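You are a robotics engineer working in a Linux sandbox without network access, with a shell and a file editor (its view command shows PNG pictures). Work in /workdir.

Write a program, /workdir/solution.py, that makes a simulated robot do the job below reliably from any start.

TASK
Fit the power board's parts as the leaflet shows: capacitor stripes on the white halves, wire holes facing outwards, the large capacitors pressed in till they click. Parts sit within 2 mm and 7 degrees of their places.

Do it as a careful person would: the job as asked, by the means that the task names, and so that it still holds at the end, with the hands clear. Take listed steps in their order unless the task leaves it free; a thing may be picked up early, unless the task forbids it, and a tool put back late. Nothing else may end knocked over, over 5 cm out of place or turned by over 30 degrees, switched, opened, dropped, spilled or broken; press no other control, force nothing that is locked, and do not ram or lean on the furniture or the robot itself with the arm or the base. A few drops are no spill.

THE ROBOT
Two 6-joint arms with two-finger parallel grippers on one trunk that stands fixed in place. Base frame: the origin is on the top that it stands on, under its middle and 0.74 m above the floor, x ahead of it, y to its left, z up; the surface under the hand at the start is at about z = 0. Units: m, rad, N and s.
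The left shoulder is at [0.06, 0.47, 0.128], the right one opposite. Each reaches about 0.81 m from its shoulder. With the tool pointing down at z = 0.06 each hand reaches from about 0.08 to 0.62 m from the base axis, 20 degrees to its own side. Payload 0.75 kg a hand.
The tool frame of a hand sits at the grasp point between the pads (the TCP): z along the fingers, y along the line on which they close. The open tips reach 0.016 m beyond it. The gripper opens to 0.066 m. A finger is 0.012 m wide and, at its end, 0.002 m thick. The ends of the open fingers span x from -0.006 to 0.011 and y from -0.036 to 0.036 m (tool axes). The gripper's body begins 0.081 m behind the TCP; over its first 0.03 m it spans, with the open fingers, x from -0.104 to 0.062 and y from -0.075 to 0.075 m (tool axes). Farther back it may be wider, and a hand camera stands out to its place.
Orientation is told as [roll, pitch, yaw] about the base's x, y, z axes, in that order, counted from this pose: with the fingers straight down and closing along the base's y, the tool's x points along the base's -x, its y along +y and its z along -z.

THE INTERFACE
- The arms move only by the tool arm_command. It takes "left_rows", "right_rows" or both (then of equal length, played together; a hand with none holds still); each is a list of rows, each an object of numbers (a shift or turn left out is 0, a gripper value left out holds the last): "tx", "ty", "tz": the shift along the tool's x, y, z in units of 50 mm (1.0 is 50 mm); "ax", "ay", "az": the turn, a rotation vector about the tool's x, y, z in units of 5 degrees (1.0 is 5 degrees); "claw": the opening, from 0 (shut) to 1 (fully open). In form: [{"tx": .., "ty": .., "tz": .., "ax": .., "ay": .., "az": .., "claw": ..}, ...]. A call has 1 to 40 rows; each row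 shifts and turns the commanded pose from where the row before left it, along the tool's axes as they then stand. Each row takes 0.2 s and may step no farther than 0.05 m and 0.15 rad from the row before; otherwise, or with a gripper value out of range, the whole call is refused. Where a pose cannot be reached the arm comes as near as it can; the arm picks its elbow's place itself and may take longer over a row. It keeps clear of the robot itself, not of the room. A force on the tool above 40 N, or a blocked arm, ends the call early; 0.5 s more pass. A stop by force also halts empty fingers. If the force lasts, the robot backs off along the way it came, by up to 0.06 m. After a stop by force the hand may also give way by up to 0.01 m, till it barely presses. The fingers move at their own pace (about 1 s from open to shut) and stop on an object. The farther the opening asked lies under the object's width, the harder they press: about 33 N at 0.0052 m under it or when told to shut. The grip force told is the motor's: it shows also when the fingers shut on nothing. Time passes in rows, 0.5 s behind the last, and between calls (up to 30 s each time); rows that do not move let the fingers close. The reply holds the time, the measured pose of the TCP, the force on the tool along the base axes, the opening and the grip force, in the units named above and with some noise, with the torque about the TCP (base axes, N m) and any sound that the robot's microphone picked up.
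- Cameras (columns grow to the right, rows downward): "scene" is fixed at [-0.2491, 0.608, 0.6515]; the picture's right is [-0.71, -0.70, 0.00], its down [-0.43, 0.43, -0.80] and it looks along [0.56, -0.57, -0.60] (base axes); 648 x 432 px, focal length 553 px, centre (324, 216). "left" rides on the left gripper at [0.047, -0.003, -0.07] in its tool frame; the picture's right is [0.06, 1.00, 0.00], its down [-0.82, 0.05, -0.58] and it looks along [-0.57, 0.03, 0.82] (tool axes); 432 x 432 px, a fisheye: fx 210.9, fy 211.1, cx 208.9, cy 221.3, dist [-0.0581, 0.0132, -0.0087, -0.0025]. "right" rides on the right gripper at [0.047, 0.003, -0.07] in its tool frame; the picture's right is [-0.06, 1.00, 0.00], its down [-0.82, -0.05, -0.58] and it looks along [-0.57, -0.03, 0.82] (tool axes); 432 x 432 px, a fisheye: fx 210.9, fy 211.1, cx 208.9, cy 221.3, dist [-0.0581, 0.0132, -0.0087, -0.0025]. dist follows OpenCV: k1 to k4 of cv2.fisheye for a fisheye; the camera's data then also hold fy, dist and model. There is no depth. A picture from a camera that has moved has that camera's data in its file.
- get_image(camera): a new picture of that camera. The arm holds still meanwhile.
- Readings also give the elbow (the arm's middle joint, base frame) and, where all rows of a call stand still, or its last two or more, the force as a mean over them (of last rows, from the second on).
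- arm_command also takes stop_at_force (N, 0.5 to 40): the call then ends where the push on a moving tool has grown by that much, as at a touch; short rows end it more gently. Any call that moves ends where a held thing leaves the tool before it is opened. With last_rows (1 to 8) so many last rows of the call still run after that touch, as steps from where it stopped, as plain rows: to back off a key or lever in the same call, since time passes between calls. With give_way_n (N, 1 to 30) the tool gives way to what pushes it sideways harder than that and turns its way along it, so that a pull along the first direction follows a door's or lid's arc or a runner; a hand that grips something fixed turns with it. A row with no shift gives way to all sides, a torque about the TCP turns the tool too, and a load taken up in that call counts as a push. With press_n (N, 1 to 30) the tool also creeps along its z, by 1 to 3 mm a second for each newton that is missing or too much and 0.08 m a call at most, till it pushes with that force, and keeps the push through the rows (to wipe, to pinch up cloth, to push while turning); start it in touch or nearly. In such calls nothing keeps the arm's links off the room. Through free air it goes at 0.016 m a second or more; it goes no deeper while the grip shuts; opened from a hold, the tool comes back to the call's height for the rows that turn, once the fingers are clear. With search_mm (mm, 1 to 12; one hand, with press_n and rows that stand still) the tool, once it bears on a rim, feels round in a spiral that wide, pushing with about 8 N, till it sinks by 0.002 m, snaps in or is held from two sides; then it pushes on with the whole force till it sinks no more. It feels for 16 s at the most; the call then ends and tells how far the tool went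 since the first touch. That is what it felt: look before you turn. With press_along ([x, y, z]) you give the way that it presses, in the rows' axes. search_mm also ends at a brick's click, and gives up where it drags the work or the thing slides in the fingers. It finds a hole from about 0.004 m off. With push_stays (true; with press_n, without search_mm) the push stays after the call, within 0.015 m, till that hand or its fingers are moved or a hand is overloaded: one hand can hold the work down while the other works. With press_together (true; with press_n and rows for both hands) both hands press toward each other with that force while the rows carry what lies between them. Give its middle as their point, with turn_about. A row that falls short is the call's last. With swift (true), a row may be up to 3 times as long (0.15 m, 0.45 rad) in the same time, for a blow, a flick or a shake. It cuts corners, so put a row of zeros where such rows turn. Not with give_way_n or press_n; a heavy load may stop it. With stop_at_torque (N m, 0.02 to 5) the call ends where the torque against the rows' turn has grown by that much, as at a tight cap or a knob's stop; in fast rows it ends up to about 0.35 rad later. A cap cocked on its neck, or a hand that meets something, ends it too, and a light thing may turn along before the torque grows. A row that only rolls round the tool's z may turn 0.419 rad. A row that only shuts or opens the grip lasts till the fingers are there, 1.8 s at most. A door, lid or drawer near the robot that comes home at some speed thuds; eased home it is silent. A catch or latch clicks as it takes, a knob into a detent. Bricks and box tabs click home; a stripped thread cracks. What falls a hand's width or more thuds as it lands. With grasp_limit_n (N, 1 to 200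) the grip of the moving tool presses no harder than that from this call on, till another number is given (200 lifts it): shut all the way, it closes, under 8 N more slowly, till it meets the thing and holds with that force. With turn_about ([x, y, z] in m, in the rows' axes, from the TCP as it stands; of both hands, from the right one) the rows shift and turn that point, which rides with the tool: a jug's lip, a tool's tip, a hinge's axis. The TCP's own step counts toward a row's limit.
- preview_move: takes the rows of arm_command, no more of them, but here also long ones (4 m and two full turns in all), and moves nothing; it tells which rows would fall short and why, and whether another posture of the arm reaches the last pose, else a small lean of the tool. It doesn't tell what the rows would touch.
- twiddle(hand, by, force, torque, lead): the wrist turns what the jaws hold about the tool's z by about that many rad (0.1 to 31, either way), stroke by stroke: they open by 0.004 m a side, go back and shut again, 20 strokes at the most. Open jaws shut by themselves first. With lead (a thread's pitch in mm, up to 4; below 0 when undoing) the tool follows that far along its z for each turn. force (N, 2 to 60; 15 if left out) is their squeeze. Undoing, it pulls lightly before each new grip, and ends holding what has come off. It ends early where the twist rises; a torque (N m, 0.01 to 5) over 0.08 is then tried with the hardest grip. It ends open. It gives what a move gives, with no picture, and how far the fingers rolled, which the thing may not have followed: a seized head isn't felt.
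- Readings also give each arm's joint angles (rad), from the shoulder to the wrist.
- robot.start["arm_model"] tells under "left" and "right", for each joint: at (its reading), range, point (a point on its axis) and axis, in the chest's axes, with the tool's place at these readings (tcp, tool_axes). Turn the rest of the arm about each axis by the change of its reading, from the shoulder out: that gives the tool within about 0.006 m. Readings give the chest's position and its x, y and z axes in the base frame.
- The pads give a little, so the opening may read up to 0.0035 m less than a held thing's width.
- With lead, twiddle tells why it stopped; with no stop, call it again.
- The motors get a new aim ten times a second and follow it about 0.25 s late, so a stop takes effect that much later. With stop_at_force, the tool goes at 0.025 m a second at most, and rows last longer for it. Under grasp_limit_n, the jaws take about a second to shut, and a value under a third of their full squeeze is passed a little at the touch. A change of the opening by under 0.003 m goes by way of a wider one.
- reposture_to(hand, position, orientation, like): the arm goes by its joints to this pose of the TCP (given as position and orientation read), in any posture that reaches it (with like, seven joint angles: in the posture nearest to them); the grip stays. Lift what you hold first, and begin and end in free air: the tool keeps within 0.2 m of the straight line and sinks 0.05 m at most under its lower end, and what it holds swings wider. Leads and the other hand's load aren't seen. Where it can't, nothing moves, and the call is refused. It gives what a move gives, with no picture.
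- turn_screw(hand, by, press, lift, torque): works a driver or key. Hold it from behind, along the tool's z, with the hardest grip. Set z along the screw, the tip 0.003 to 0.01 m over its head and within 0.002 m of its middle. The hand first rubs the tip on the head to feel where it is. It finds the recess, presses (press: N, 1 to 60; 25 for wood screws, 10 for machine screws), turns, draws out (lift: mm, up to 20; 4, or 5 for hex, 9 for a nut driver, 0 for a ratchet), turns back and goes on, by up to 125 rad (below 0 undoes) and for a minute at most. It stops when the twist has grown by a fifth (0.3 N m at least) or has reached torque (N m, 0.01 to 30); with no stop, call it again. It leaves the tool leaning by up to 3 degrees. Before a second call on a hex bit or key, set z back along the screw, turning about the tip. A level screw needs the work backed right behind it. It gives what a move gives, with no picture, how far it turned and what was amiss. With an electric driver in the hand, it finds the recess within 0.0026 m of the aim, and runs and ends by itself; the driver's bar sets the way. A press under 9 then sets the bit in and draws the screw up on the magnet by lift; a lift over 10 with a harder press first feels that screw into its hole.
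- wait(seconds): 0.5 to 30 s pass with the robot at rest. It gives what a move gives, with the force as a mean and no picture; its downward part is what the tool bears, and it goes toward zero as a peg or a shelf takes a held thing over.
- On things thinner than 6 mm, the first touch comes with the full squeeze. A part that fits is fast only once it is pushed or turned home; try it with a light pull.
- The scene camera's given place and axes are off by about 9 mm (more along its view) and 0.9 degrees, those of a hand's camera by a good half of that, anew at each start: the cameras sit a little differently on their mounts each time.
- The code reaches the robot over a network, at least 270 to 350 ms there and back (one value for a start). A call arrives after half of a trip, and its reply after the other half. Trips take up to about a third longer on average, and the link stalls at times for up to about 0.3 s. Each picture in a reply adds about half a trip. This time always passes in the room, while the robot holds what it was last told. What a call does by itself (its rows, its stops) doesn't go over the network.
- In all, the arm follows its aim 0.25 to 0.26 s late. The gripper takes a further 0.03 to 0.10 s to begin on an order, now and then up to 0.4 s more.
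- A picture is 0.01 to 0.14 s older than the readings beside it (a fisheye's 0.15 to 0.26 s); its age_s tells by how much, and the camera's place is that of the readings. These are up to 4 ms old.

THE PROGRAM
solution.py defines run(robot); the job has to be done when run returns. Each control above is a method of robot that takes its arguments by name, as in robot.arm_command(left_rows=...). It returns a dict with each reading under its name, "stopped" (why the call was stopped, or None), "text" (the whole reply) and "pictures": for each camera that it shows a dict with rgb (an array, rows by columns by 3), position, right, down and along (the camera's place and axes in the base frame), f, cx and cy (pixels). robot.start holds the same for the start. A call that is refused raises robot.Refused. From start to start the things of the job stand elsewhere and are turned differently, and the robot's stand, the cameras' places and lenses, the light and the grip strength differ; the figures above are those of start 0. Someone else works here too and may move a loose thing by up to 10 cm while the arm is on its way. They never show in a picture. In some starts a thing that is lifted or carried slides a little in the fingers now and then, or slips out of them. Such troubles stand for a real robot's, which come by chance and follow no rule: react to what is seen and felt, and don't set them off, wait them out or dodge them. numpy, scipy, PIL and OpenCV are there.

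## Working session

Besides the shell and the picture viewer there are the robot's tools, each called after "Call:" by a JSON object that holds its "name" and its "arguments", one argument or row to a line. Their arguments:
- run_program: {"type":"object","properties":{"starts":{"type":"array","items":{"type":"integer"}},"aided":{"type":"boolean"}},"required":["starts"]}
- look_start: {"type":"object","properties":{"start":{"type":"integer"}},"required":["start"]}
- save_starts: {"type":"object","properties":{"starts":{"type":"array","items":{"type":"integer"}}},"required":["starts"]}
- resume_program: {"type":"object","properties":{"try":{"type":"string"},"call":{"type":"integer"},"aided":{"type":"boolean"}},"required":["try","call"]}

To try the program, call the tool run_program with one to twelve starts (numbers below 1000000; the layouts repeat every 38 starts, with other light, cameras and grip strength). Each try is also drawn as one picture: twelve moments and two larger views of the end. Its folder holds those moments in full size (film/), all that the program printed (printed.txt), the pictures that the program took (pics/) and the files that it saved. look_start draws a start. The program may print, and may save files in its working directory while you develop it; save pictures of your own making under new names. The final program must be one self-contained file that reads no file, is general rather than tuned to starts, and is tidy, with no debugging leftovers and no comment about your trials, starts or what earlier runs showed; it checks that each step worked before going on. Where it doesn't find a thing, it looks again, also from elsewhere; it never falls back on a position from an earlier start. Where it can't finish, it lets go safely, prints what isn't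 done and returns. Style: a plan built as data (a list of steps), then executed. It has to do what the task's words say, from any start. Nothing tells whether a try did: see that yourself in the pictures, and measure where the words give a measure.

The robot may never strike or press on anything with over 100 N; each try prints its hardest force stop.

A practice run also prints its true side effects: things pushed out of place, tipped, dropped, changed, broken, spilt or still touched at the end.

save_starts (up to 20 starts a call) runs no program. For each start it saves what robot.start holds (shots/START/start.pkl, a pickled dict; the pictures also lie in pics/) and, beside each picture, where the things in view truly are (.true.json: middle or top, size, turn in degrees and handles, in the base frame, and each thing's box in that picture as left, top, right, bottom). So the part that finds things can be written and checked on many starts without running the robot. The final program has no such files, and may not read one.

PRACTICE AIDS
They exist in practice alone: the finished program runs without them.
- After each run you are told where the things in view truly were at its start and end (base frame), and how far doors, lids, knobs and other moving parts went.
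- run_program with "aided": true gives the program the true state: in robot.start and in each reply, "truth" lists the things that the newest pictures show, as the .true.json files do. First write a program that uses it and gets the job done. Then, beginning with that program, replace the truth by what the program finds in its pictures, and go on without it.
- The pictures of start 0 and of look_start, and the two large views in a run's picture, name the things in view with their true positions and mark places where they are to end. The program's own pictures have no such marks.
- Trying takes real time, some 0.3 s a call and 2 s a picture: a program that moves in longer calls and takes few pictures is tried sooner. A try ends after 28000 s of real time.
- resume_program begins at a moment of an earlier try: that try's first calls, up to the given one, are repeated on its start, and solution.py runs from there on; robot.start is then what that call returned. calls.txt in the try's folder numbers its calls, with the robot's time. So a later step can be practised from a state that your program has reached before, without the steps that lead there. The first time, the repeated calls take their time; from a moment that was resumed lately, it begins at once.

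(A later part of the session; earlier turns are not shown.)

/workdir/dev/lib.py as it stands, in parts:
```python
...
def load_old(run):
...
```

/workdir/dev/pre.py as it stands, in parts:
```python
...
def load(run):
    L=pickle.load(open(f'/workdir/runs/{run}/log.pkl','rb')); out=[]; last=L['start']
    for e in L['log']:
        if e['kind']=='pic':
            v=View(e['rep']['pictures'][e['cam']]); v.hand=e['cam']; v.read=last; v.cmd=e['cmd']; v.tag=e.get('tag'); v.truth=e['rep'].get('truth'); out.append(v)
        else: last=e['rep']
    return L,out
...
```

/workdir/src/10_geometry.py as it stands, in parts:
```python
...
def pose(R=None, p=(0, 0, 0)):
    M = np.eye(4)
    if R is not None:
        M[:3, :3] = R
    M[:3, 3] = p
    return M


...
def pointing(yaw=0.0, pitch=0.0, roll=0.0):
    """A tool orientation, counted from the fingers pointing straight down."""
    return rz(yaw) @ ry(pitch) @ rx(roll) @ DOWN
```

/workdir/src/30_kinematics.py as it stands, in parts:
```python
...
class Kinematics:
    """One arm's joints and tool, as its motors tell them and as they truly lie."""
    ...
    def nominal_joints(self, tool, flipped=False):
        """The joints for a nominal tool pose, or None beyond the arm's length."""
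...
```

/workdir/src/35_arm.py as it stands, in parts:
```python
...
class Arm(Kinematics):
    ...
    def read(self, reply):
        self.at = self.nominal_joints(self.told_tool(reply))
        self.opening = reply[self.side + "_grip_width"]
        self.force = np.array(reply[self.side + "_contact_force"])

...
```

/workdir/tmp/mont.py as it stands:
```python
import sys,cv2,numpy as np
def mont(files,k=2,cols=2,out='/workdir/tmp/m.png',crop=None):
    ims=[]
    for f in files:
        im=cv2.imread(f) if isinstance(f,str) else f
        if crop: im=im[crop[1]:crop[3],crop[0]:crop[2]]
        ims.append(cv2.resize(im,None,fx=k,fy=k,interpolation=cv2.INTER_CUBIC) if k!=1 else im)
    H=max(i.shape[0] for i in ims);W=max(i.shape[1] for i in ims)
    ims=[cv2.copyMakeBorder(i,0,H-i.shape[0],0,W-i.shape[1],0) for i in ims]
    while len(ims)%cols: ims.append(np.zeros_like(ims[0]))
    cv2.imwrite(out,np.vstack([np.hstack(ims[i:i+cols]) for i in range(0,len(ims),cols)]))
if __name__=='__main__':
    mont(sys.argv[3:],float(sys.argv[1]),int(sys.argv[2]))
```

```bash
cd /workdir; cat src/40_board.py; cat dev/lib.py dev/rec.py dev/xh.py dev/e4.py
```

```text
# ---------------------------------------------------------------- the board

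BOARD_TOP = 0.022

# Each part's pins, in mm from its middle, in its own axes.
PINS = {
    "film capacitor": [(-11.1, 0), (11.1, 0)],
    "buzzer": [(-3.8, 0), (3.8, 0)],
    "screw terminal": [(-7.62, 0), (0, 0), (7.62, 0)],
    "choke": [(-5, 0), (5, 0)],
    "small capacitor": [(-3.75, 0), (3.75, 0)],
    "power relay": [(-3.78, 11), (3.78, 11), (0, -11)],
    "transformer": [(-12.5, -10), (-12.5, 10), (12.5, -5), (12.5, 5)],
    "heat sink": [(-13.4, 0), (-5.45, -4), (0, -4), (5.45, -4), (13.4, 0)],
    "large capacitor": [(-5, 0), (5, 0)],
}

# The leaflet, in its order: part, place on the board (mm) and turn (degrees). A capacitor's
# stripe is on its +x, a terminal's wire holes on its -y, a relay's bar on its +y.
LEAFLET = [
    ("film capacitor", -72, -14, 0),
    ("buzzer", 82, 0, 0),
    ("screw terminal", -80, -52, 0),
    ("screw terminal", -38, -52, 0),
    ("choke", -26, -4, 0),
    ("small capacitor", 12, 0, 90),
    ("small capacitor", 48, 0, -90),
    ("power relay", 2, -42, 0),
    ("power relay", 38, -42, 0),
    ("power relay", 74, -42, 0),
    ("transformer", -70, 32, 0),
    ("heat sink", 72, 42, 0),
    ("large capacitor", -16, 40, 0),
    ("large capacitor", 26, 40, 0),
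]


def pin_points(name):
    return np.array([(x, y, 0) for x, y in PINS[name]]) * MM


def place_pose(x, y, degrees):
    return pose(rz(degrees * DEG), (x * MM, y * MM, 0))


HOLES = np.vstack([moved(place_pose(*place), pin_points(name)) for name, *place in LEAFLET])


def hole_candidates(view, camera, scale, reach):
    """Pixels that look like ringed holes, for a camera's pose in the board's frame."""
    xs, ys = (np.arange(-r, r, 1 / scale) for r in reach)
    plane = np.stack([*np.meshgrid(xs, ys), np.zeros((len(ys), len(xs)))], -1) * MM
    flat = sample(view.rgb.astype(np.float32), view.pixels(plane, camera))
    light = flat[..., 0] * 0.7 + flat[..., 1] * 0.3
    g = np.arange(-3 * scale, 3 * scale + 1) / scale
    r = np.hypot(*np.meshgrid(g, g))
    ring, core = np.exp(-((r - 1.9) / 0.6) ** 2), np.exp(-(r / 0.8) ** 2)
    score = cv2.filter2D(light, -1, ring / ring.sum() - core / core.sum())
    score /= cv2.GaussianBlur(light, (0, 0), 2 * scale) + 20
    peak = (score == cv2.dilate(score, np.ones((4 * scale + 1,) * 2))) & (score > 0.05)
    i, j = np.nonzero(peak[1:-1, 1:-1])
    best = np.argsort(-score[i + 1, j + 1])[:150]
    i, j = i[best] + 1, j[best] + 1

    def between(before, after):
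        return (before - after) / np.minimum(before - 2 * score[i, j] + after, -1e-9) / 2 / scale

    x = xs[j] + between(score[i, j - 1], score[i, j + 1])
    y = ys[i] + between(score[i - 1, j], score[i + 1, j])
    return np.c_[x, y, 0 * x] * MM


def fit_camera(view, camera, points, uv):
    """The camera's pose that shows these points at these pixels, and the fit's information."""
    for _ in range(6):
        now = view.pixels(points, camera)
        J = np.stack([(view.pixels(points, camera @ from_twist(d)) - now).ravel() / 1e-6
                      for d in np.eye(6) * 1e-6], 1)
        miss = np.linalg.norm(uv - now, axis=1)
        weight = np.repeat(1 / (1 + (miss / max(0.25, 2 * np.median(miss))) ** 2), 2)
        information = J.T @ (J * weight[:, None]) + np.eye(6)
        camera = camera @ from_twist(np.linalg.solve(information, J.T @ (weight * (uv - now).ravel())))
    return camera, information / 0.15 ** 2


def match_holes(view, camera, found, guess, tolerances):
    """Pairs holes with candidates ever more tightly. Gives the camera, information and count."""
    uv, information, count = view.pixels(found, camera), None, 0
    for tolerance in tolerances:
        distance, index = cKDTree(found).query(guess)
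        paired = distance < tolerance * MM
        count = paired.sum()
        if count < 7:
            return camera, None, 0
        camera, information = fit_camera(view, camera, HOLES[paired], uv[index[paired]])
        d = view.rays(uv, camera)
        found, guess = camera[:3, 3] - d * (camera[2, 3] / d[:, 2:]), HOLES
    return camera, information, count


def register_board(view, camera, doubt):
    """The camera's pose in the board's frame, from a guess that is off by up to doubt (m)."""
    if doubt > 0.002:
        found = hole_candidates(view, camera, 2, np.array([100, 65]) + doubt / MM)
        if len(found) < 7:
            return camera, None, 0
        tree, options = cKDTree(found), []
        wide = doubt > 0.015
        for angle in np.arange(-12, 13, 2) * DEG if wide else (-2 * DEG, 0, 2 * DEG):
            for size in (0.88, 0.92, 0.96, 1, 1.04, 1.08, 1.13) if wide else (0.96, 1, 1.04):
                pattern = size * HOLES @ rz(angle).T
                moves = (found[:, None] - pattern).reshape(-1, 3)
                moves = moves[np.linalg.norm(moves, axis=1) < doubt]
                if len(moves):
                    votes = cKDTree(moves).query_ball_point(moves, 0.0025, return_length=True)
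                    guess = pattern + moves[votes.argmax()]
                    options.append((np.exp(-(tree.query(guess)[0] / 0.0025) ** 2).sum(), guess))
        options.sort(key=lambda option: -option[0])
        tried = [match_holes(view, camera, found, guess, (3.5, 3, 2.5, 2, 1.2, 0.8))
                 for _, guess in options[:6]]
        camera, information, count = max(tried, key=lambda t: t[2], default=(camera, None, 0))
        if not count:
            return camera, None, 0
    found = hole_candidates(view, camera, 3, (95, 60))
    return match_holes(view, camera, found, HOLES, (2, 1, 0.7))


class Calibration:
    """Finds the board's pose and both arms' errors from the hand cameras' views of the board."""

    UNSTEADY = np.diag(np.repeat([0.001, 0.0002], 3) ** 2)

    def __init__(self, arms, board):
        self.arms, self.board, self.sightings = arms, board, []

    def add(self, view, doubt, least=14):
        camera, information, count = register_board(view, inverse(self.board) @ view.pose, doubt)
        if count < least:
            return False
        root = np.linalg.cholesky(np.linalg.inv(np.linalg.inv(information) + self.UNSTEADY)).T
        self.sightings.append((view.arm, view.joints, inverse(camera), root))
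        self.solve()
        return True

    def solve(self):
        def misses(x):
            self._set(x)
            back = inverse(self.board)
            seen = [root @ to_twist(from_board @ back @ arm.camera(q))
                    for arm, q, from_board, root in self.sightings]
            return np.concatenate(seen + [arm.errors / arm.SPREAD for arm in self.arms])

        yaw = rotvec(self.board[:3, :3])[2]
        x = np.concatenate([[*self.board[:2, 3], yaw]] + [arm.errors for arm in self.arms])
        self.fit = least_squares(misses, x, loss="soft_l1", f_scale=2.5, x_scale=0.01, max_nfev=12, ftol=1e-4)
        self._set(self.fit.x)

    def _set(self, x):
        self.board = pose(rz(x[2]), (x[0], x[1], BOARD_TOP))
        for arm, errors in zip(self.arms, np.split(x[3:], len(self.arms))):
            arm.set_errors(errors.copy())

import glob as _g, os as _o
_o.environ.setdefault('OPENBLAS_NUM_THREADS','1')
for _f in sorted(_g.glob('/workdir/src/*.py')): exec(compile(open(_f).read(),_f,'exec'))
import sys,glob,json,pickle
sys.path.insert(0,'/workdir/tmp')
from mont import mont
from tr import truth
np.set_printoptions(precision=3,suppress=True,linewidth=200)
def save(name,im,k=1):
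    if k!=1: im=cv2.resize(im,None,fx=k,fy=k,interpolation=cv2.INTER_CUBIC)
    cv2.imwrite('/workdir/tmp/'+name+'.png',np.ascontiguousarray(im[...,::-1] if im.ndim==3 else im))
def load_old(run):
    L=pickle.load(open(f'/workdir/runs/{run}/log.pkl','rb')); out=[]; last=L['start']
    K={h:Kinematics(h,L['start']) for h in SIDE}
    for e in L['log']:
        if e['kind']=='pic':
            v=View(e['rep']['pictures'][e['cam']]); v.read=last; v.tag=e.get('tag'); v.truth=e['rep'].get('truth'); out.append(v); v.name=e['cam']
            if e['cam'] in K:
                v.arm=K[e['cam']]; v.joints=v.arm.nominal_joints(v.told@inverse(v.arm.told_mount)); v.opening=last[e['cam']+'_grip_width']
        else: last=e['rep']
    return L,K,out

import pickle as _pickle
class Recorder:
    def __init__(s, robot): s._r = robot; s.start = robot.start; s.Refused = robot.Refused; s.log = []; s.last = robot.start; s.tag = None; s.extra = {}
    def __getattr__(s, name):
        def call(**k):
            rep = getattr(s._r, name)(**k); s.last = {**s.last, **rep}
            s.log.append(dict(kind='pic' if name == 'get_image' else name, args=k, rep=rep, cam=k.get('camera'), tag=s.tag)); return rep
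        return call
    def dump(s): _pickle.dump(dict(start=s.start, log=s.log, extra=s.extra), open('log.pkl', 'wb'))
np.set_printoptions(precision=2, suppress=True, linewidth=200)
def run(robot):
    r = Recorder(robot)
    try: main(r)
    finally: r.dump()

def okq(q): return q is not None and np.all(q > JOINT_LOW + 0.08) and np.all(q < JOINT_HIGH - 0.08) and q[2] > 0.4 and q[4] > 0.15
def raised(M, z): M = M.copy(); M[2, 3] = max(M[2, 3], z); return M
def jgo(a, B, via=0.13, **k):
    A = a.here(); Q = [a.at] + [a.joints(M) for M in (raised(A, via), raised(B, via), B)]; Q = [q for q in Q if q is not None]
    return a.follow(sum((a.joint_line(p, q) for p, q in zip(Q, Q[1:]) if np.abs(p - q).max() > 2e-3), []) or [Q[-1]], **k)
def lgo(a, B, step=0.01, **k): return a.follow(a.straight_line(a.here(), B, step), **k)
def calibrate(r, arms, which):
    b = [t for t in r.start['truth'] if 'holder' in t['name']][0]['centre']
    C = Calibration(list(arms.values()), pose(rz(-np.pi / 2), (b[0], b[1], BOARD_TOP)))
    for a in arms.values(): jgo(a, pose(pointing(), (0.33, 0.40 * SIDE[a.side], 0.25)))
    for h in which:
        a = arms[h]; s = a.sign; n = 0; r.tag = 'cal'
        for yaw, pitch, roll, d, dx, dy in ((0, 10, 0, .13, 0, -.03), (30, -15, 20, .09, .02, 0), (70, 25, -20, .1, -.02, -.04), (110, -10, 15, .11, 0, .02), (150, 20, 0, .09, 0, -.04), (20, 30, 10, .08, 0, -.05)):
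            R = pointing(s * yaw * DEG, pitch * DEG, roll * s * DEG); B = raised(pose(R, np.array([b[0] + dx, b[1] + s * dy, .02]) - R @ [-0.45, 0, 0.89] * d), 0.08)
            if okq(a.joints(B)): jgo(a, B, via=0, rest=3); n += C.add(a.look(), 0.06 if n < 2 else 0.014)
        jgo(a, pose(pointing(), (0.3, 0.30 * SIDE[a.side], 0.2)))
    r.tag = None
    return C, C.board @ inverse(pose(rz(-np.pi / 2), (b[0], b[1], BOARD_TOP)))
def resync(a):
    M = a.nominal(a.at); X = M[:3, :3] @ DOWN
    o = [float(np.arctan2(X[2, 1], X[2, 2])), float(-np.arcsin(X[2, 0])), float(np.arctan2(X[1, 0], X[0, 0]))]
    q = a.at.copy(); t = a.robot.last['clock']
    rep = a.robot.reposture_to(hand=a.side, position=M[:3, 3].tolist(), orientation=o); a.read(rep); a.aim = q
    return rep['clock'] - t, (a.at - q) * 1e3
def main(r):
    arms = {h: Arm(h, r) for h in SIDE}
    st = r.start['right_position'][2] > 0.23
    h = 'right' if st else 'left'
    C, W = calibrate(r, arms, [h]); a = arms[h]; rng = np.random.default_rng(0)
    def true(name, near):
        t = min([t for t in r.last['truth'] + r.start['truth'][:0] if t['name'] == name], key=lambda t: np.linalg.norm(np.array(t['centre']) - near))
        return W @ pose(rz(t['yaw'] * DEG), np.array(t['centre']) + [0, 0, 0.006 - t['size'][2] / 2]), t
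    jobs = [('choke', (0.164, 0.006, 0), 4, 0), ('heat sink', (0.167, -0.287, 0), 11, 90)] if st else [('power relay', (0.159, 0.251, 0), 7, 90), ('large capacitor', (0.445, 0.32, 0), 12, 0)]
    for name, near, slot, gy in jobs:
        r.last['truth'] = r.start['truth']
        P, t = true(name, near); Hh = t['size'][2] - 0.006; S = C.board @ place_pose(*LEAFLET[slot][1:])
        opts = [pose(pointing((gy + k) * DEG), (0, 0, Hh + 0.002)) for k in (0, 180)]
        opts = [G for G in opts if okq(a.joints(P @ G)) and okq(a.joints(S @ G))]
        G = min(opts, key=lambda G: abs(a.joints(S @ G)[5]))
        jgo(a, shift(z=0.04) @ P @ G, opening=0.05, rest=1); lgo(a, P @ G, rest=1); print('grasp err', to_twist(inverse(P @ G) @ a.here()) * 1e3)
        rep = a.grip(0); print(name, 'width', a.opening, rep[h + '_grip_force'])
        lgo(a, shift(z=0.06) @ P @ G); jgo(a, shift(z=0.02) @ S @ G, via=0.1, rest=2); r.tag = name; a.look(); a.read(r.wait(seconds=0.5))
        P, t = true(name, S[:3, 3]); held = inverse(a.here()) @ P; print('held', to_twist(G @ held) * 1e3, t['tilt'])
        def err():
            E = inverse(S) @ a.here() @ held; return np.r_[E[:3, 3] * 1e3 - [0, 0, 6], rotvec(E[:3, :3]) / DEG]
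        def tr():
            t = true(name, S[:3, 3]); return np.r_[(inverse(S) @ t[0])[:3, 3] * 1e3 - [0, 0, 6], t[1]['yaw'], t[1]['tilt']]
        for i in range(11):
            off = rng.normal(size=2); off *= [0, 0, 0, .8, .8, 1.5, 1.5, 2, 2.5, 3, 3][i] / np.linalg.norm(off)
            Gl = lambda z: S @ shift(off[0] * MM, off[1] * MM, z * MM) @ inverse(held)
            lgo(a, Gl(10), step=0.005, rest=1); e0 = err()
            if i < 7:
                lgo(a, Gl(5), step=0.002, rest=1); e1 = err(); rep = lgo(a, Gl(-2), step=0.002, rest=1)
                print(i, off, 'hover', e0[:3], 'touch', e1[:3], 'end', err(), 'true', tr(), a.force, rep['stopped'], [l for l in rep['text'].split('\n') if 'sound' in l or 'click' in l])
                lgo(a, Gl(18), step=0.005)
            else:
                lgo(a, Gl(7), step=0.003); e1 = err(); t0 = r.last['clock']
                rep = a.send([{'tx': 0.0}] * 5, press_n=12 if i < 10 else 28, search_mm=4)
                print(i, off, 'search from', e1[:3], 'end', err(), 'true', tr(), a.force, 'time %.1f' % (rep['clock'] - t0), rep['stopped'], [l for l in rep['text'].split('\n') if not l.startswith(('left_', 'right_', 'chest', 'clock', h + ' joints'))])
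                a.aim = a.at.copy(); lgo(a, Gl(22), step=0.005); print('   up', err(), 'resync', resync(a))
            P, t = true(name, S[:3, 3]); print('   slip', to_twist(inverse(held) @ inverse(a.here()) @ P) * 1e3, t['tilt'], 'w', a.opening)
        jgo(a, pose(pointing(), (0.18, 0.2 * SIDE[h], 0.04)), via=0.1); a.grip(0.06); jgo(a, pose(pointing(), (0.2, 0.2 * SIDE[h], 0.13)))
```

```bash
cd /workdir; cut -c1-330 runs/010_start0/printed.txt | head -60; echo ------; cut -c1-330 runs/010_start9/printed.txt | head -40; ls runs/010_start0 runs/010_start0/film
```

```text
grasp err [ 9.86  8.5  -4.36  1.16 -0.6   2.37]
choke width 0.0165 33.5
held [ 1.64  4.11  5.26  6.55 -0.45  4.61] 1
0 [ 0. -0.] hover [0.03 1.01 2.47] touch [-0.15  0.6   0.49] end [ 0.8   0.1  -5.26  0.01 -0.24  0.02] true [  1.  -0.  -5. -90.   1.] [ 0.4  1.1 12.5] None []
   slip [ 2.96  6.23  0.95  0.28 -0.    0.04] 1 w 0.0165
1 [0. 0.] hover [ 2.99 -1.8   0.99] touch [ 1.14 -0.52 -2.64] end [ 0.6  -0.09 -5.09  0.01  0.05  0.07] true [  1.  -0.  -5. -90.   1.] [ 1.4  2.  14.8] None []
   slip [ 2.97  4.23  3.    1.12  0.42 -0.05] 1 w 0.0165
2 [-0.  0.] hover [1.75 1.32 1.02] touch [1.6  1.34 1.02] end [ 0.51  1.52  0.74  0.41  0.33 -0.09] true [  1.   2.  -0. -90.   1.] [-2.  -7.6 14.8] None []
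   slip [-2.05  4.21  1.05  0.81  0.6  -0.73] 1 w 0.0165
3 [0.65 0.47] hover [ 2.56 -0.53  1.03] touch [ 0.43  0.15 -3.64] end [ 0.46  0.1  -4.97  0.01 -0.13  0.02] true [  1.  -0.  -5. -90.   1.] [-1.9 -4.2  1.9] None []
   slip [ 1.99  6.12 -3.14  0.78 -0.25 -0.86] 1 w 0.0165
4 [-0.39 -0.7 ] hover [ 1.07 -0.95  2.34] touch [ 1.47 -0.47 -5.02] end [ 0.53 -0.32 -4.84 -0.05 -0.36  0.03] true [  1.  -0.  -5. -90.   1.] [-0.1 -1.6 14. ] None []
   slip [ 0.96  8.23 -1.13  1.03 -0.26 -0.87] 2 w 0.0165
5 [-1.5  0.1] hover [-1.02 -0.85  1.05] touch [-1.94 -0.41  0.8 ] end [-3.43  0.21  0.43  0.29  0.44 -0.09] true [ -3.  -0.  -0. -90.   1.] [-1.  -2.8 17.7] None []
   slip [ 2.99  4.21 -0.15  0.32  0.48 -0.74] 1 w 0.0165
6 [-1.49 -0.14] hover [-0.54  0.8   4.6 ] touch [ 0.82 -0.68 -4.82] end [ 0.38 -0.18 -4.93  0.01 -0.47  0.2 ] true [  1.  -0.  -5. -90.   2.] [ -5.5 -13.1   8.7] None []
   slip [ 1.   11.38  5.74  0.88  0.39 -0.6 ] 2 w 0.0165
7 [-1.72 -1.01] search from [-1.41 -1.61  2.24] end [ 1.28 -0.73 -5.18  0.94  2.05 -0.01] true [  2.  -0.  -5. -90.   1.] [-0.5 -1.7 -1.1] time 7.3 stopped in row 5 (right hand): it sank and bears again, or is held from two sides; the commanded pose is now the measured one ['the right tool went since the first touch: [0.0001, -0
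   up [-0.72 -1.24 15.22 -0.29 -0.01 -0.04] resync (1.1000000000000085, array([-0.02,  7.88, -2.56,  0.88,  2.68, -1.22]))
   slip [ 9.05  7.18 -0.38  1.28  0.62 -0.89] 2 w 0.0165
8 [-2.16 -1.26] search from [ 0.86 -0.39 -4.75] end [ 1.23 -0.39 -5.32  0.76  0.68  0.27] true [  2.  -0.  -5. -90.   1.] [ 0.6 -1.5 10.7] time 17.5 None ['the right tool went since the first touch: [-0.0004, -0.001, -0.0001]']
   up [ 1.66 -1.55  0.95 -0.8  -1.45 -0.28] resync (1.0999999999999943, array([ 1.81, -0.21,  0.75,  2.01,  2.47, -0.62]))
   slip [16.99 27.33  2.86  0.21  0.1   0.11] 3 w 0.0165
9 [1.1  2.79] search from [ 0.49 -1.93  0.75] end [ 0.44  0.1  -5.14  0.01 -0.36  0.03] true [  1.  -0.  -5. -90.   1.] [-1.4 -1.7 -1.7] time 4.9 stopped in row 5 (right hand): it sank and bears again, or is held from two sides; the commanded pose is now the measured one ['the right tool went since the first touch: [0.0018, 0.0,
   up [ 1.3   2.67 11.49 -0.52 -0.4   0.14] resync (1.0, array([0.14, 5.02, 0.21, 0.27, 1.47, 0.1 ]))
   slip [12.08 12.98 -2.35  0.98 -0.2  -0.86] 2 w 0.0165
10 [-0.28  2.99] search from [0.92 3.38 0.75] end [ 0.35  3.24  0.68  0.18  0.15 -0.88] true [  1.   3.  -0. -91.   1.] [ 3.7  2.7 10.1] time 17.0 None ['the right tool went since the first touch: [-0.0002, 0.0, 0.0]']
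   up [ 0.68 -7.42  6.92 -0.85 -1.16  0.82] resync (1.0999999999999943, array([ 0.2 ,  5.41,  0.62,  0.73,  1.94, -3.89]))
   slip [18.91 27.12 -0.71  0.39  0.07  0.  ] 3 w 0.0165
grasp err [  4.4  -21.97   5.15  -4.22   0.63   4.62]
heat sink width 0.034 32.8
held [11.77 26.71 15.94  2.35 -7.95  0.99] 2
0 [-0.  0.] hover [-0.19 -3.26  0.54] touch [-0.31 -3.16  0.45] end [-0.12  2.38 -1.88  0.28  0.4   0.09] true [ -0.   1.  -0. -90.  10.] [ 0.3 -1.3 21. ] None []
   slip [ 11.36  17.03 -16.71  -1.11  -1.3    2.31] 11 w 0.0343
1 [0. 0.] hover [ 4.54 -1.43 -0.46] touch [ 1.92 -0.45 -1.58] end [ 1.74  4.07 -4.34  0.16  0.11 -0.08] true [  1.   1.  -1. -91.  19.] [ 1.6 -0.6 17. ] None []
   slip [ 14.38  19.12 -14.78  -1.14  -3.11   3.24] 21 w 0.0343
2 [-0. -0.] hover [ 2.97 -1.44 -1.96] touch [ 2.51 -1.93 -3.87] end [ 3.49  3.34 -9.43 -0.24 -0.3  -0.78] true [  3.  -1.  -3. -92.  35.] [ 0.2 -0.8 11.9] None []
   slip [ 19.18  21.18 -35.29  -0.76  -4.59   6.02] 37 w 0.0343
3 [-0.72  0.35] hover [ 3.42 -1.01 -5.08] touch [ 2.48 -1.82 -6.83] end [ 1.73 -1.43 -9.69 -0.35 -0.35  0.42] true [  1.  -6.  -3. -91.  36.] [3.2 4.5 4. ] None []
   slip [  9.14  24.25 -34.18  -0.58  -4.62   6.58] 36 w 0.0343
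4 [-0.78 -0.16] hover [ 2.96 -2.97 -6.47] touch [ 0.77  0.57 -4.27] end [  2.29   1.1  -11.8   -0.24  -0.7   -0.09] true [  2.  -4.  -5. -92.  41.] [ 1.8  0.8 11.3] None []
   slip [ 18.26  24.31 -29.43  -1.47  -5.22   6.83] 43 w 0.0343
5 [-0.42  1.44] hover [ 2.96  1.18 -1.33] touch [ 3.09  0.29 -5.64] end [  4.07  -0.32 -12.48  -0.7   -0.98   0.03] true [  3.  -6.  -5. -91.  44.] [-1.2 -3.4 12.3] None []
   slip [ 18.4   21.   -16.91  -0.83  -5.74   7.02] 45 w 0.034
6 [0.78 1.28] hover [ 4.5  -0.32 -3.59] touch [ 3.8  -1.08 -6.52] end [  4.9    0.57 -13.17  -0.3   -0.92   0.31] true [  4.  -5.  -5. -91.  46.] [-0.2 -2.  12.2] None []
   slip [ 18.38  21.   -16.87  -0.81  -5.25   8.13] 46 w 0.034
7 [-1.96 -0.39] search from [-1.55 -0.8  -0.36] end [ -6.45  -5.97 -27.29  -0.5    1.02   1.22] true [ -6. -13. -12. -89.  79.] [-2.  -3.8 -0.6] time 11.3 stopped in row 5 (right hand): it sank and bears again, or is held from two sides; the commanded pose is now the measured one ['the right tool went since the first touch: [-0.
   up [-1.05 -0.08 12.77  0.09 -0.18 -0.03] resync (1.0999999999999943, array([-0.46,  4.65, -0.57,  1.12,  1.45, -0.81]))
   slip [ 2.5   7.08  0.54 -0.28 -7.6  15.15] 79 w 0.034
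8 [1.16 2.21] search from [ 3.69  1.21 -6.2 ] end [ -3.47   7.04 -27.46   1.65   1.39  -1.93] true [ -3.  -1. -12. -92.  79.] [7.4 5.2 9. ] time 19.4 None ['the right tool went since the first touch: [0.0007, 0.0004, -0.0004]']
   up [ 1.07 -9.92  4.75 -1.61 -1.48  1.77] resync (1.099999999999966, array([-0.34,  5.87, -1.39, -0.48,  1.33, -0.3 ]))
   slip [ 31.35  30.67 -13.54  -1.31  -7.5   15.3 ] 83 w 0.034
9 [-1.92  2.31] search from [ 0.27 -0.82 -1.98] end [ -0.79   0.5  -27.02   0.14   0.65  -0.78] true [ -1.  -7. -13. -91.  84.] [2.6 3.7 6.7] time 19.3 None ['the right tool went since the first touch: [0.0011, 0.0005, -0.0002]']
   up [ 2.08 -0.03  5.03 -0.72 -1.37  0.38] resync (1.1000000000000227, array([ 0.41,  6.12, -1.  , -0.99,  5.14,  0.54]))
   slip [17.59 32.87 -6.77 -0.9  -7.41 14.28] 85 w 0.034
10 [2.59 1.51] search from [ 4.26  1.36 -5.87] end [ -1.07   5.84 -27.41   1.     0.72  -1.99] true [ -1.  -2. -13. -92.  83.] [ 1.7 -1.8  5.8] time 19.4 None ['the right tool went since the first touch: [0.001, 0.0003, 0.0001]']
   up [ 0.11 -9.94  4.61 -0.75 -0.8   1.56] resync (1.0, array([0.75, 5.19, 0.89, 0.15, 2.54, 0.6 ]))
   slip [18.26 20.88 -9.9  -0.96 -7.21 14.79] 86 w 0.034
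------
grasp err [ 13.74 -11.13  -3.21  -1.3   -2.5    0.98]
power relay width 0.012 32.1
held [  2.06 -20.49  -3.13   1.91  -2.13   2.37] 1
0 [ 0. -0.] hover [ 1.27 -0.75 -0.93] touch [ 1.31 -0.9  -4.81] end [ 1.49 -1.05 -5.06  0.41 -0.12 -0.06] true [  2.   -0.   -5.5 -90.    0. ] [ 0.  -1.6 15.8] None []
   slip [ -3.01 -13.85   4.79   0.84   0.63  -0.92] 1 w 0.012
1 [0. 0.] hover [-1.49  0.53  1.33] touch [-1.17  0.58  1.26] end [-0.42  0.8   0.82  0.46 -0.24  0.05] true [ -0.    1.    0.5 -90.    1. ] [-1.2  3.5 21. ] None []
   slip [-5.   -0.9  -1.95  0.36  0.71 -0.48] 1 w 0.0117
2 [-0.  0.] hover [-1.19  0.77  0.77] touch [-0.17  1.14  1.25] end [ 1.28  1.71  0.73  0.47 -0.18  0.22] true [  2.    2.    0.5 -89.    1. ] [-1.2  3.2 20.4] None []
   slip [-7.33 -9.92 -2.14  0.13  0.6  -0.47] 2 w 0.0117
3 [0.65 0.47] hover [1.57 1.76 4.48] touch [0.45 2.41 1.18] end [ 0.99  2.34  0.75  0.56 -0.02 -0.18] true [  1.    3.    0.5 -90.    1. ] [-2.9  7.9 17.9] None []
   slip [-6.94 -9.78  2.88  0.71  0.44 -1.06] 2 w 0.0117
4 [-0.39 -0.7 ] hover [-1.23  0.7   1.26] touch [-1.03  0.67  1.13] end [-0.16  0.74  0.75  0.33 -0.12 -0.06] true [ -0.    1.    0.5 -90.    1. ] [-0.6  2.9 20.2] None []
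   slip [-9.46 -4.97 -1.01  0.7   0.6  -1.19] 2 w 0.0117
5 [-1.5  0.1] hover [-0.37  0.45  6.28] touch [-0.39  0.6   0.74] end [ 0.51  0.72  0.89  0.46  0.16 -0.17] true [  1.    1.    0.5 -90.    2. ] [-0.1  1.4 18.8] None []
   slip [ -5.11 -11.86   2.83   0.17   0.37  -0.29] 2 w 0.0117
6 [-1.49 -0.14] hover [-0.93  0.24  2.37] touch [-0.8 -0.   1.1] end [-0.2   0.19  0.9   0.39  0.16 -0.4 ] true [ -0.    1.    0.5 -90.    2. ] [-1.3  3.1 21.1] None []
   slip [ -5.23 -11.9    0.83   0.37   0.46  -0.59] 2 w 0.0117
7 [-1.72 -1.01] search from [-0.69  0.34  1.05] end [ 2.38 -0.33 -4.97  0.36 -0.82 -0.42] true [  2.   -0.   -5.5 -90.    1. ] [-0.8  0.8  1.3] time 3.6 stopped in row 5 (left hand): it sank and bears again, or is held from two sides; the commanded pose is now the measured one ['the left tool went since the first touch: [-0.0007
   up [-1.59 -1.68 11.36 -0.12  0.29 -0.05] resync (1.0999999999999943, array([ 0.02,  5.55,  3.51, -0.18,  0.43,  2.18]))
   slip [  4.76 -14.07  -1.21   0.14   0.14  -0.98] 2 w 0.0117
8 [-2.16 -1.26] search from [-4.12 -2.86  1.17] end [-3.52 -1.52  0.84  0.33 -0.22  0.74] true [ -4.   -1.    0.5 -89.    1. ] [ 2.6  0.6 12.4] time 17.0 None ['the left tool went since the first touch: [0.0011, 0.0001, -0.0003]']
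   up [ -0.72 -10.42  10.03  -0.34   0.13  -0.68] resync (1.0, array([ 0.28,  5.05,  1.34, -0.43,  4.04,  0.47]))
   slip [  8.61 -12.28  11.81   0.38   0.98  -0.54] 2 w 0.0117
9 [1.1  2.79] search from [ 3.28 -4.72  1.01] end [ 4.34 -3.69  0.8   0.42 -0.23 -0.24] true [  4.   -3.    0.5 -90.    1. ] [ 0.9  0.7 10. ] time 16.9 None ['the left tool went since the first touch: [0.001, -0.0004, -0.0001]']
   up [ 0.19 -5.24  5.29 -0.3   0.93  0.01] resync (1.0999999999999943, array([-0.15,  5.97,  1.78,  0.63, -0.16, -0.22]))
   slip [  8.17 -23.29  -0.32   0.8    0.61  -0.17] 3 w 0.0117
10 [-0.28  2.99] search from [-2.15  1.93  1.07] end [ 1.25  5.21  0.69  0.71 -2.08 -1.72] true [  1.    6.    0.5 -91.    1. ] [ 0.8 -4.2  9. ] time 17.8 None ['the left tool went since the first touch: [0.001, 0.0016, 0.0]']
   up [-5.68  3.54  4.01 -0.52  1.77  0.2 ] resync (1.0, array([ 1.61,  6.35, -0.9 ,  0.49,  2.16,  2.53]))
   slip [ 11.79 -38.    -4.46   0.19   0.61  -0.5 ] 4 w 0.0117
grasp err [-22.    22.47   0.99   4.45   1.73  11.37]
large capacitor width 0.0224 31.7
held [  8.79 -22.38 525.4    8.7   61.57  -1.03] 12
0 [-0.  0.] hover [-2.21  2.4  -3.19] touch [-2.03  1.36 -5.99] end [ -0.55   0.16 -13.18  -0.13   0.08   0.24] true [  7.  60.   2. -60.   9.] [-1.7  2.8  5.4] None []
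   slip [ -1.57 -11.09 522.55   6.53  57.96  -5.94] 12 w 0.0
1 [0. 0.] hover [-0.69  1.29 -1.7 ] touch [-0.89  2.19 -4.59] end [ -1.72   0.11 -13.13  -0.19   0.31   0.24] true [  7.  60.   2. -60.   9.] [-2.5  5.2  4.7] None []
   slip [ -6.71  -7.43 520.49   8.17  57.45  -8.69] 12 w 0.0
2 [-0. -0.] hover [-0.58  2.01  0.96] touch [-1.41  1.53 -6.08] end [-0.85  1.58 -7.38  0.16  0.11  0.24] true [  7.  61.  -1. -60.  12.] [ 2.  -4.3  1.4] None []
   slip [ -1.    -4.71 519.51   5.66  58.76  -7.75] 12 w 0.0
3 [-0.72  0.35] hover [0.55 1.28 2.3 ] touch [ 0.66  1.36 -0.75] end [ -0.15  -0.13 -11.49  -0.15   0.28  -0.05] true [  7.  61.  -0. -60.  11.] [ 0.2 -0.8  6.3] None []
   slip [  2.46  -1.85 524.51   4.01  59.66  -9.5 ] 12 w 0.0
runs/010_start0:
calls.txt
film
film.png
log.pkl
pics
printed.txt
solution.py

runs/010_start0/film:
00_0s.png
01_25s.png
02_38s.png
03_57s.png
04_75s.png
05_93s.png
06_110s.png
07_160s.png
08_189s.png
09_223s.png
10_271s.png
11_332s.png
```

View /workdir/start0/pics/000_scene.png

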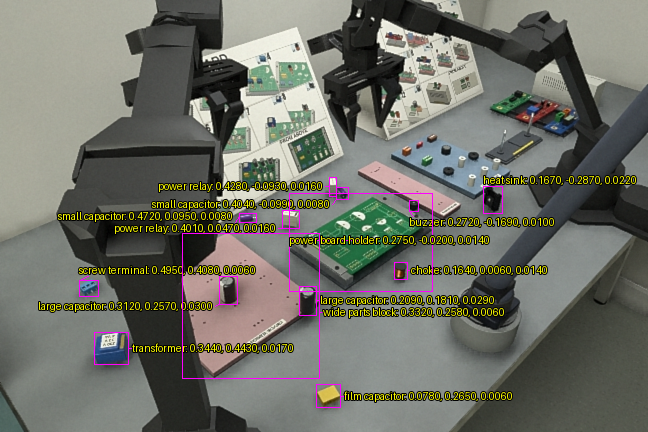

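```bash
cd /workdir; cat dev/e2.py | cut -c1-260; echo; ls runs/007_start0 runs/005_start0; head -c 1500 runs/007_start0/printed.txt; cat tmp/mont.py tmp/tr.py; cat dev/pre.py
```

```text
def fric(g):
    h = 'right'; robot = g.r
    B = D(0.27, -0.05, 0.12, 30, 0); q0 = ik(h, B)
    g.go(h, B, hold=2)
    for i in range(3): g.rec('wait', robot.wait(seconds=0.5))
    g.pic(h); g.rec('wait', robot.wait(seconds=3)); g.pic(h)
    sg = np.array([1, 1, -1, 1, 1, 1.])
    a = list(range(4, 33, 4)); seq = a + [32 - x for x in a] + [-x for x in a] + [-32 + x for x in a] + a[:5]
    for v in seq:
        g.go(h, fk(h, q0 + sg * v * 1e-3), n=1)
    for i in range(3): g.rec('wait', robot.wait(seconds=0.5))
    for v in (40, -40, 0, 40, 0, -40, 20, -20, 20):
        g.go(h, fk(h, q0 + sg * v * 1e-3))
        for i in range(2): g.rec('wait', robot.wait(seconds=0.5))
def ok(h, M):
    q = ik(h, M); return q is not None and np.all(q > LO + 0.08) and np.all(q < HI - 0.08) and q[2] > 0.35 and q[4] > 0.25
def calib(g, h):
    rng = np.random.default_rng(1); o = 'left' if h == 'right' else 'right'
    g.go(o, D(0.33, 0.40 * SIDE[o], 0.25)); g.go(h, D(0.27, 0.1 * SIDE[h], 0.2))
    n = 0; yaw = 0
    while n < 36:
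        yaw = -SIDE[h] * (60 + 110 * np.sin(n / 36 * 2 * np.pi - 0.6)) + rng.uniform(-15, 15)
        R = rz(np.radians(yaw)) @ rpy(np.radians([rng.uniform(-25, 25), rng.uniform(-25, 35), 0]))
        aim = np.array([0.275 + rng.uniform(-.05, .05), -0.02 + rng.uniform(-.07, .07), 0.02])
        a = R @ [-0.45, 0, 0.89]; d = rng.uniform(0.06, 0.16)
        B = T(R, aim - a * d)
        if B[2, 3] < 0.085 or a[2] > -0.55: continue
        A = g.cmd[h]; w = log(A[:3, :3].T @ R)
        P = [T(A[:3, :3] @ rv(w * t), A[:3, 3] * (1 - t) + B[:3, 3] * t) for t in np.linspace(0, 1, 9)]
        if not all(ok(h, M) for M in P[1:]): continue
        if np.abs(np.diff([ik(h, M) for M in P], axis=0)).max() > 0.5: continue
        g.go(h, B, hold=3, claw=1.0 if n % 3 else rng.uniform(0, 1)); g.pic(h); n += 1
        print(n, g.err(h))
def main(g):
    x = g.r.start['right_position']
    if x[2] > 0.23: fric(g)
    else: calib(g, 'right' if x[1] > 0 else 'left')

runs/005_start0:
calls.txt
film
film.png
pics
printed.txt
solution.py

runs/007_start0:
calls.txt
film
film.png
pics
printed.txt
solution.py
Traceback (most recent call last):
  File "solution.py", line 85, in run
    g.go(h, fk(h, q0 + sg * v * 1e-3), n=1)
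    ~~~~^^^^^^^^^^^^^^^^^^^^^^^^^^^^^^^^^^^
  File "solution.py", line 37, in go
    rep = s.rec('go', s.r.arm_command(**{h + '_rows': rows[i:i + 40]}, **k), hand=h)
                      ~~~~~~~~~~~~~~~^^^^^^^^^^^^^^^^^^^^^^^^^^^^^^^^^^^^^^
Refused: row 1 steps farther than a row can; nothing moved
import sys,cv2,numpy as np
def mont(files,k=2,cols=2,out='/workdir/tmp/m.png',crop=None):
    ims=[]
    for f in files:
        im=cv2.imread(f) if isinstance(f,str) else f
        if crop: im=im[crop[1]:crop[3],crop[0]:crop[2]]
        ims.append(cv2.resize(im,None,fx=k,fy=k,interpolation=cv2.INTER_CUBIC) if k!=1 else im)
    H=max(i.shape[0] for i in ims);W=max(i.shape[1] for i in ims)
    ims=[cv2.copyMakeBorder(i,0,H-i.shape[0],0,W-i.shape[1],0) for i in ims]
    while len(ims)%cols: ims.append(np.zeros_like(ims[0]))
    cv2.imwrite(out,np.vstack([np.hstack(ims[i:i+cols]) for i in range(0,len(ims),cols)]))
if __name__=='__main__':
    mont(sys.argv[3:],float(sys.argv[1]),int(sys.argv[2]))
import json,glob,sys,pickle
def truth(s):
    out={}
    for c in ('scene','right','left'):
        for t in json.load(open(f'/workdir/shots/{s}/pics/000_{c}.true.json'))['things']:
            out[(t['name'],tuple(t['centre']))]=t
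    return list(out.values())
if __name__=='__main__':
  for s in range(38):
    d=pickle.load(open(f'/workdir/shots/{s}/start.pkl','rb'))
    T=truth(s)
    f=lambda v:' '.join('%.2f'%x for x in v)
    print(s,'L',f(d['left_position']),'R',f(d['right_position']),[ (t['name'][:6],*t['centre'][:2],t['yaw']) for t in T if 'block' in t['name'] or 'holder' in t['name'] or 'leaf' in t['name']], 'cam',f(d['pictures']['scene']['position']),d['chest position'])
for _f in ('base.py','kin.py','cam.py'): exec(open('/workdir/dev/'+_f).read())
import sys,glob,json
sys.path.insert(0,'/workdir/tmp')
from mont import mont
from tr import truth
np.set_printoptions(precision=3,suppress=True,linewidth=200)
def load(run):
    L=pickle.load(open(f'/workdir/runs/{run}/log.pkl','rb')); out=[]; last=L['start']
    for e in L['log']:
        if e['kind']=='pic':
            v=View(e['rep']['pictures'][e['cam']]); v.hand=e['cam']; v.read=last; v.cmd=e['cmd']; v.tag=e.get('tag'); v.truth=e['rep'].get('truth'); out.append(v)
        else: last=e['rep']
    return L,out
def save(name,im,k=1):
    if k!=1: im=cv2.resize(im,None,fx=k,fy=k,interpolation=cv2.INTER_CUBIC)
    cv2.imwrite('/workdir/tmp/'+name+'.png',np.ascontiguousarray(im[...,::-1] if im.ndim==3 else im))
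def crop(v,c,half=0.035,n=300,pose=None):
    M=v.pose if pose is None else pose
    c=np.array(c,float); z=c-M[:3,3]; z/=np.linalg.norm(z)
    x=np.cross(z,[0,0,1.]) if abs(z[2])<0.97 else M[:3,0]-z*(z@M[:3,0]); x/=np.linalg.norm(x); y=np.cross(z,x)
    a,b=np.meshgrid(*[np.linspace(-half,half,n)]*2)
    uv=v.px(c+a[...,None]*x+b[...,None]*y,M).astype(np.float32)
    return cv2.remap(v.rgb,uv[...,0],uv[...,1],cv2.INTER_CUBIC)
```

View /workdir/runs/010_start9/film.png

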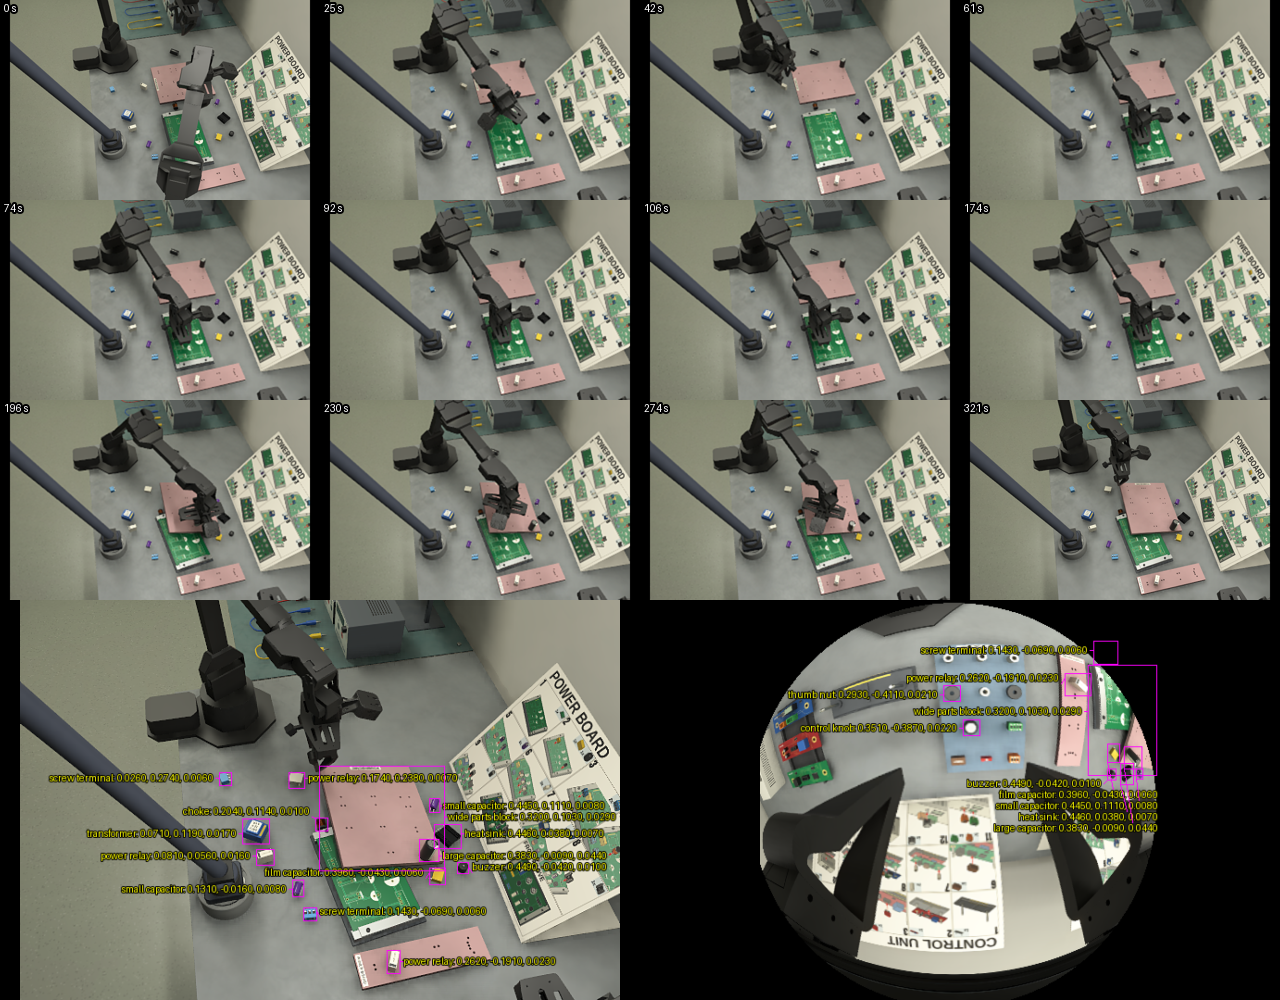

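```bash
cd /workdir; cat > dev/u1.py <<'E'
exec(open('/workdir/dev/lib.py').read())
L=pickle.load(open('/workdir/runs/008_start0/log.pkl','rb')); K=Kinematics('right',L['start'])
for e in L['log']:
    if e['kind']=='pic': continue
    rep=e['rep']; r,p,y=rep['right_orientation']; q=K.nominal_joints(pose(pointing(y,p,r),rep['right_position'])); c=K.nominal_joints(e['cmd']['right'])
    if 'q0' not in globals(): q0=c
    print(e['kind'][:2],'%.1f'%rep['clock'],'%3.0f'%((c-q0)[0]*1e3),' '.join('%4.0f'%x for x in (q-q0)*1e3),' |',' '.join('%3.0f'%x for x in (q-c)*1e3))
E
python dev/u1.py
```

```text
go 2.1   0   -1   14   -2   -1    6    5  |  -1  14  -2  -1   6   5
wa 3.5   0   -1   13   -2   -1    6    5  |  -1  13  -2  -1   6   5
wa 4.8   0    0   12   -1   -3    5    5  |   0  12  -1  -3   5   5
wa 6.1   0    0   12   -0   -3    5    5  |   0  12  -0  -3   5   5
wa 10.4   0    0   10    1   -4    4    6  |   0  10   1  -4   4   6
go 11.9   4    1    9    1    4    4    4  |  -3   5   5  -0   0  -0
go 12.9   8    4   10   -1    4    6    7  |  -4   2   7  -4  -2  -1
go 13.9  12    8    9   -5   11   11   12  |  -4  -3   7  -1  -1  -0
go 14.9  16   12    8   -5   11   10   13  |  -4  -8  11  -5  -6  -3
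go 16.2  20   19   12  -16   13   22   20  |  -1  -8   3  -7   2  -0
go 17.2  24   22   14  -19   23   21   25  |  -2 -10   5  -1  -3   1
go 18.2  28   24   15  -20   26   24   25  |  -4 -13   8  -2  -4  -3
go 19.2  32   30   19  -22   29   25   32  |  -2 -13  10  -3  -7  -0
go 20.3  28   30   19  -21   29   25   31  |   2  -9   7   1  -3   3
go 21.3  24   28   20  -21   25   28   30  |   4  -4   2   1   4   6
go 22.3  20   22   19  -22   24   24   24  |   2  -1  -2   4   4   4
go 23.4  16   20   20  -23   17   24   23  |   4   4  -7   1   8   7
go 24.4  12   12   18  -19   18   19   13  |  -0   6  -7   6   7   1
go 25.4   8   12   19  -11    6   10   14  |   4  11  -3  -2   2   6
go 26.5   4    8   17   -7    5    6   11  |   4  13  -3   1   2   7
go 27.6   0    2   17   -8    3    7    5  |   2  17  -8   3   7   5
go 28.6  -4   -1   15   -1   -0   -5    1  |   3  19  -5   4  -1   5
go 29.6  -8   -7   10    1   -2   -3   -3  |   1  18  -7   6   5   5
go 30.6 -12   -8    4   10  -13  -11   -5  |   4  16  -2  -1   1   7
go 31.7 -16  -14   -3   18  -15  -18  -11  |   2  13   2   1  -2   5
go 32.7 -20  -17   -3   17  -17  -18  -14  |   3  17  -3   3   2   6
go 33.7 -24  -22   -7   21  -18  -22  -20  |   2  17  -3   6   2   4
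go 34.9 -28  -26  -12   24  -29  -25  -23  |   2  16  -4  -1   3   5
go 36.0 -32  -29  -17   30  -32  -32  -27  |   3  15  -2   0  -0   5
go 37.0 -28  -30  -17   29  -32  -31  -26  |  -2  11   1  -4  -3   2
go 38.1 -24  -29  -18   30  -26  -32  -26  |  -5   6   6  -2  -8  -2
go 39.1 -20  -21  -19   25  -25  -19  -19  |  -1   1   5  -5   1   1
go 40.1 -16  -17  -18   20  -23  -16  -15  |  -1  -2   4  -7  -0   1
go 41.2 -12  -15  -18   20  -16  -17  -14  |  -3  -6   8  -4  -5  -2
go 42.2  -8   -9  -18   20  -14  -18   -8  |  -1 -10  12  -6 -10  -0
go 43.3  -4   -4  -17   17  -12   -9   -2  |  -0 -13  13  -8  -5   2
go 44.4   0   -4  -11    8   -0   -2   -2  |  -4 -11   8  -0  -2  -2
go 45.4   4    0   -8    6    2   -1    1  |  -4 -12  10  -2  -5  -3
go 46.4   8    7   -3   -1    3    4    7  |  -1 -11   7  -5  -4  -1
go 47.4  12   11   -0   -2    7    9    9  |  -1 -12  10  -5  -3  -3
go 48.5  16   14    5   -9    9   18   13  |  -2 -11   7  -7   2  -3
go 49.5  20   17    9  -12   19   18   15  |  -3 -11   7  -1  -2  -5
wa 50.8  20   17   10  -14   19   19   15  |  -3 -10   6  -1  -1  -5
wa 52.1  20   17   10  -15   19   19   15  |  -3 -10   5  -1  -1  -5
wa 53.5  20   17   11  -15   19   20   15  |  -3  -9   5  -1  -0  -5
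go 54.5  40   37   25  -27   36   34   39  |  -3 -15  13  -4  -6  -1
wa 55.8  40   36   27  -29   37   36   38  |  -4 -13  10  -3  -4  -2
wa 57.1  40   36   27  -30   37   37   39  |  -4 -13  10  -3  -3  -1
go 58.4 -40  -40  -21   31  -38  -34  -35  |   0  19  -9   2   5   5
wa 59.7 -40  -40  -22   34  -39  -37  -34  |   0  17  -6   1   3   6
wa 61.1 -40  -40  -23   34  -39  -37  -34  |   0  17  -6   1   3   6
go 62.1   0   -1  -15   17   -4  -11   -5  |  -1 -15  17  -4 -11  -5
wa 63.4   0   -0  -11   12   -4   -6    0  |  -0 -11  12  -4  -6   0
wa 64.7   0   -0  -11   11   -4   -6    0  |  -0 -11  11  -4  -6   0
go 65.8  40   38   26  -19   33   28   37  |  -2 -14  21  -7 -12  -3
wa 67.1  40   38   27  -20   33   29   39  |  -2 -13  19  -7 -11  -1
wa 68.5  40   38   27  -22   33   29   39  |  -2 -13  18  -7 -11  -1
go 69.7   0   -0   11    6    2   -2    1  |  -0  11   6   2  -2   1
wa 71.0   0   -1    9    9    2   -6    0  |  -1   9   9   2  -6   0
wa 72.5   0   -0    7   12    1   -8    1  |  -0   7  12   1  -8   1
go 73.6 -40  -35  -23   39  -38  -40  -34  |   5  17  -1   2   0   6
wa 75.0 -40  -34  -25   42  -40  -44  -34  |   6  15   2  -0  -4   6
wa 76.3 -40  -35  -26   42  -39  -44  -35  |   5  14   2   1  -4   5
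go 77.5  20   21    6   -7   14   17   20  |   1 -14  13  -6  -3  -0
wa 78.8  20   21    6   -7   14   17   20  |   1 -14  13  -6  -3  -0
wa 80.2  20   21    7   -8   14   17   22  |   1 -13  12  -6  -3   2
go 81.5 -20  -23   -2   17  -13  -18  -23  |  -3  18  -3   7   2  -3
wa 82.8 -20  -23   -4   20  -14  -21  -23  |  -3  16  -0   6  -1  -3
wa 84.2 -20  -22   -6   22  -15  -23  -22  |  -2  14   2   5  -3  -2
go 85.4  20   22   11  -16   12   18   20  |   2  -9   4  -8  -2   0
wa 86.7  20   22   13  -20   13   21   21  |   2  -7   0  -7   1   1
wa 88.0  20   22   14  -21   13   22   21  |   2  -6  -1  -7   2   1
```

```bash
cd /workdir; cat > dev/u2.py <<'E'
exec(open('/workdir/dev/lib.py').read())
L,K,V=load_old('009_start0')
H=[v for v in V if v.tag=='hands' or (isinstance(v.tag,tuple) and v.tag[0]=='hands')]
print(len(H),[(v.name,v.tag) for v in H])
mont([np.clip((v.rgb[...,::-1]/255.)**0.6*255,0,255).astype(np.uint8) for v in H[:9]],1,3)
E
python dev/u2.py; grep -n -i "hands" -B3 -A8 dev/e3.py | cut -c1-250 | head -40
```

```text
9 [('right', 'hands'), ('left', 'hands'), ('scene', 'hands'), ('right', 'hands'), ('left', 'hands'), ('scene', 'hands'), ('right', 'hands'), ('left', 'hands'), ('scene', 'hands')]
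42-            B = T(R, (0.22, 0.035 * s, 0.19))
43-            print(h, ik(h, B))
44-            if okq(ik(h, B)): jgo(g, h, B, hold=2, claw=1.0 if h == 'right' else 0.4)
45:        g.pic('right', 'hands'); g.pic('left', 'hands'); g.pic('scene', 'hands')
```

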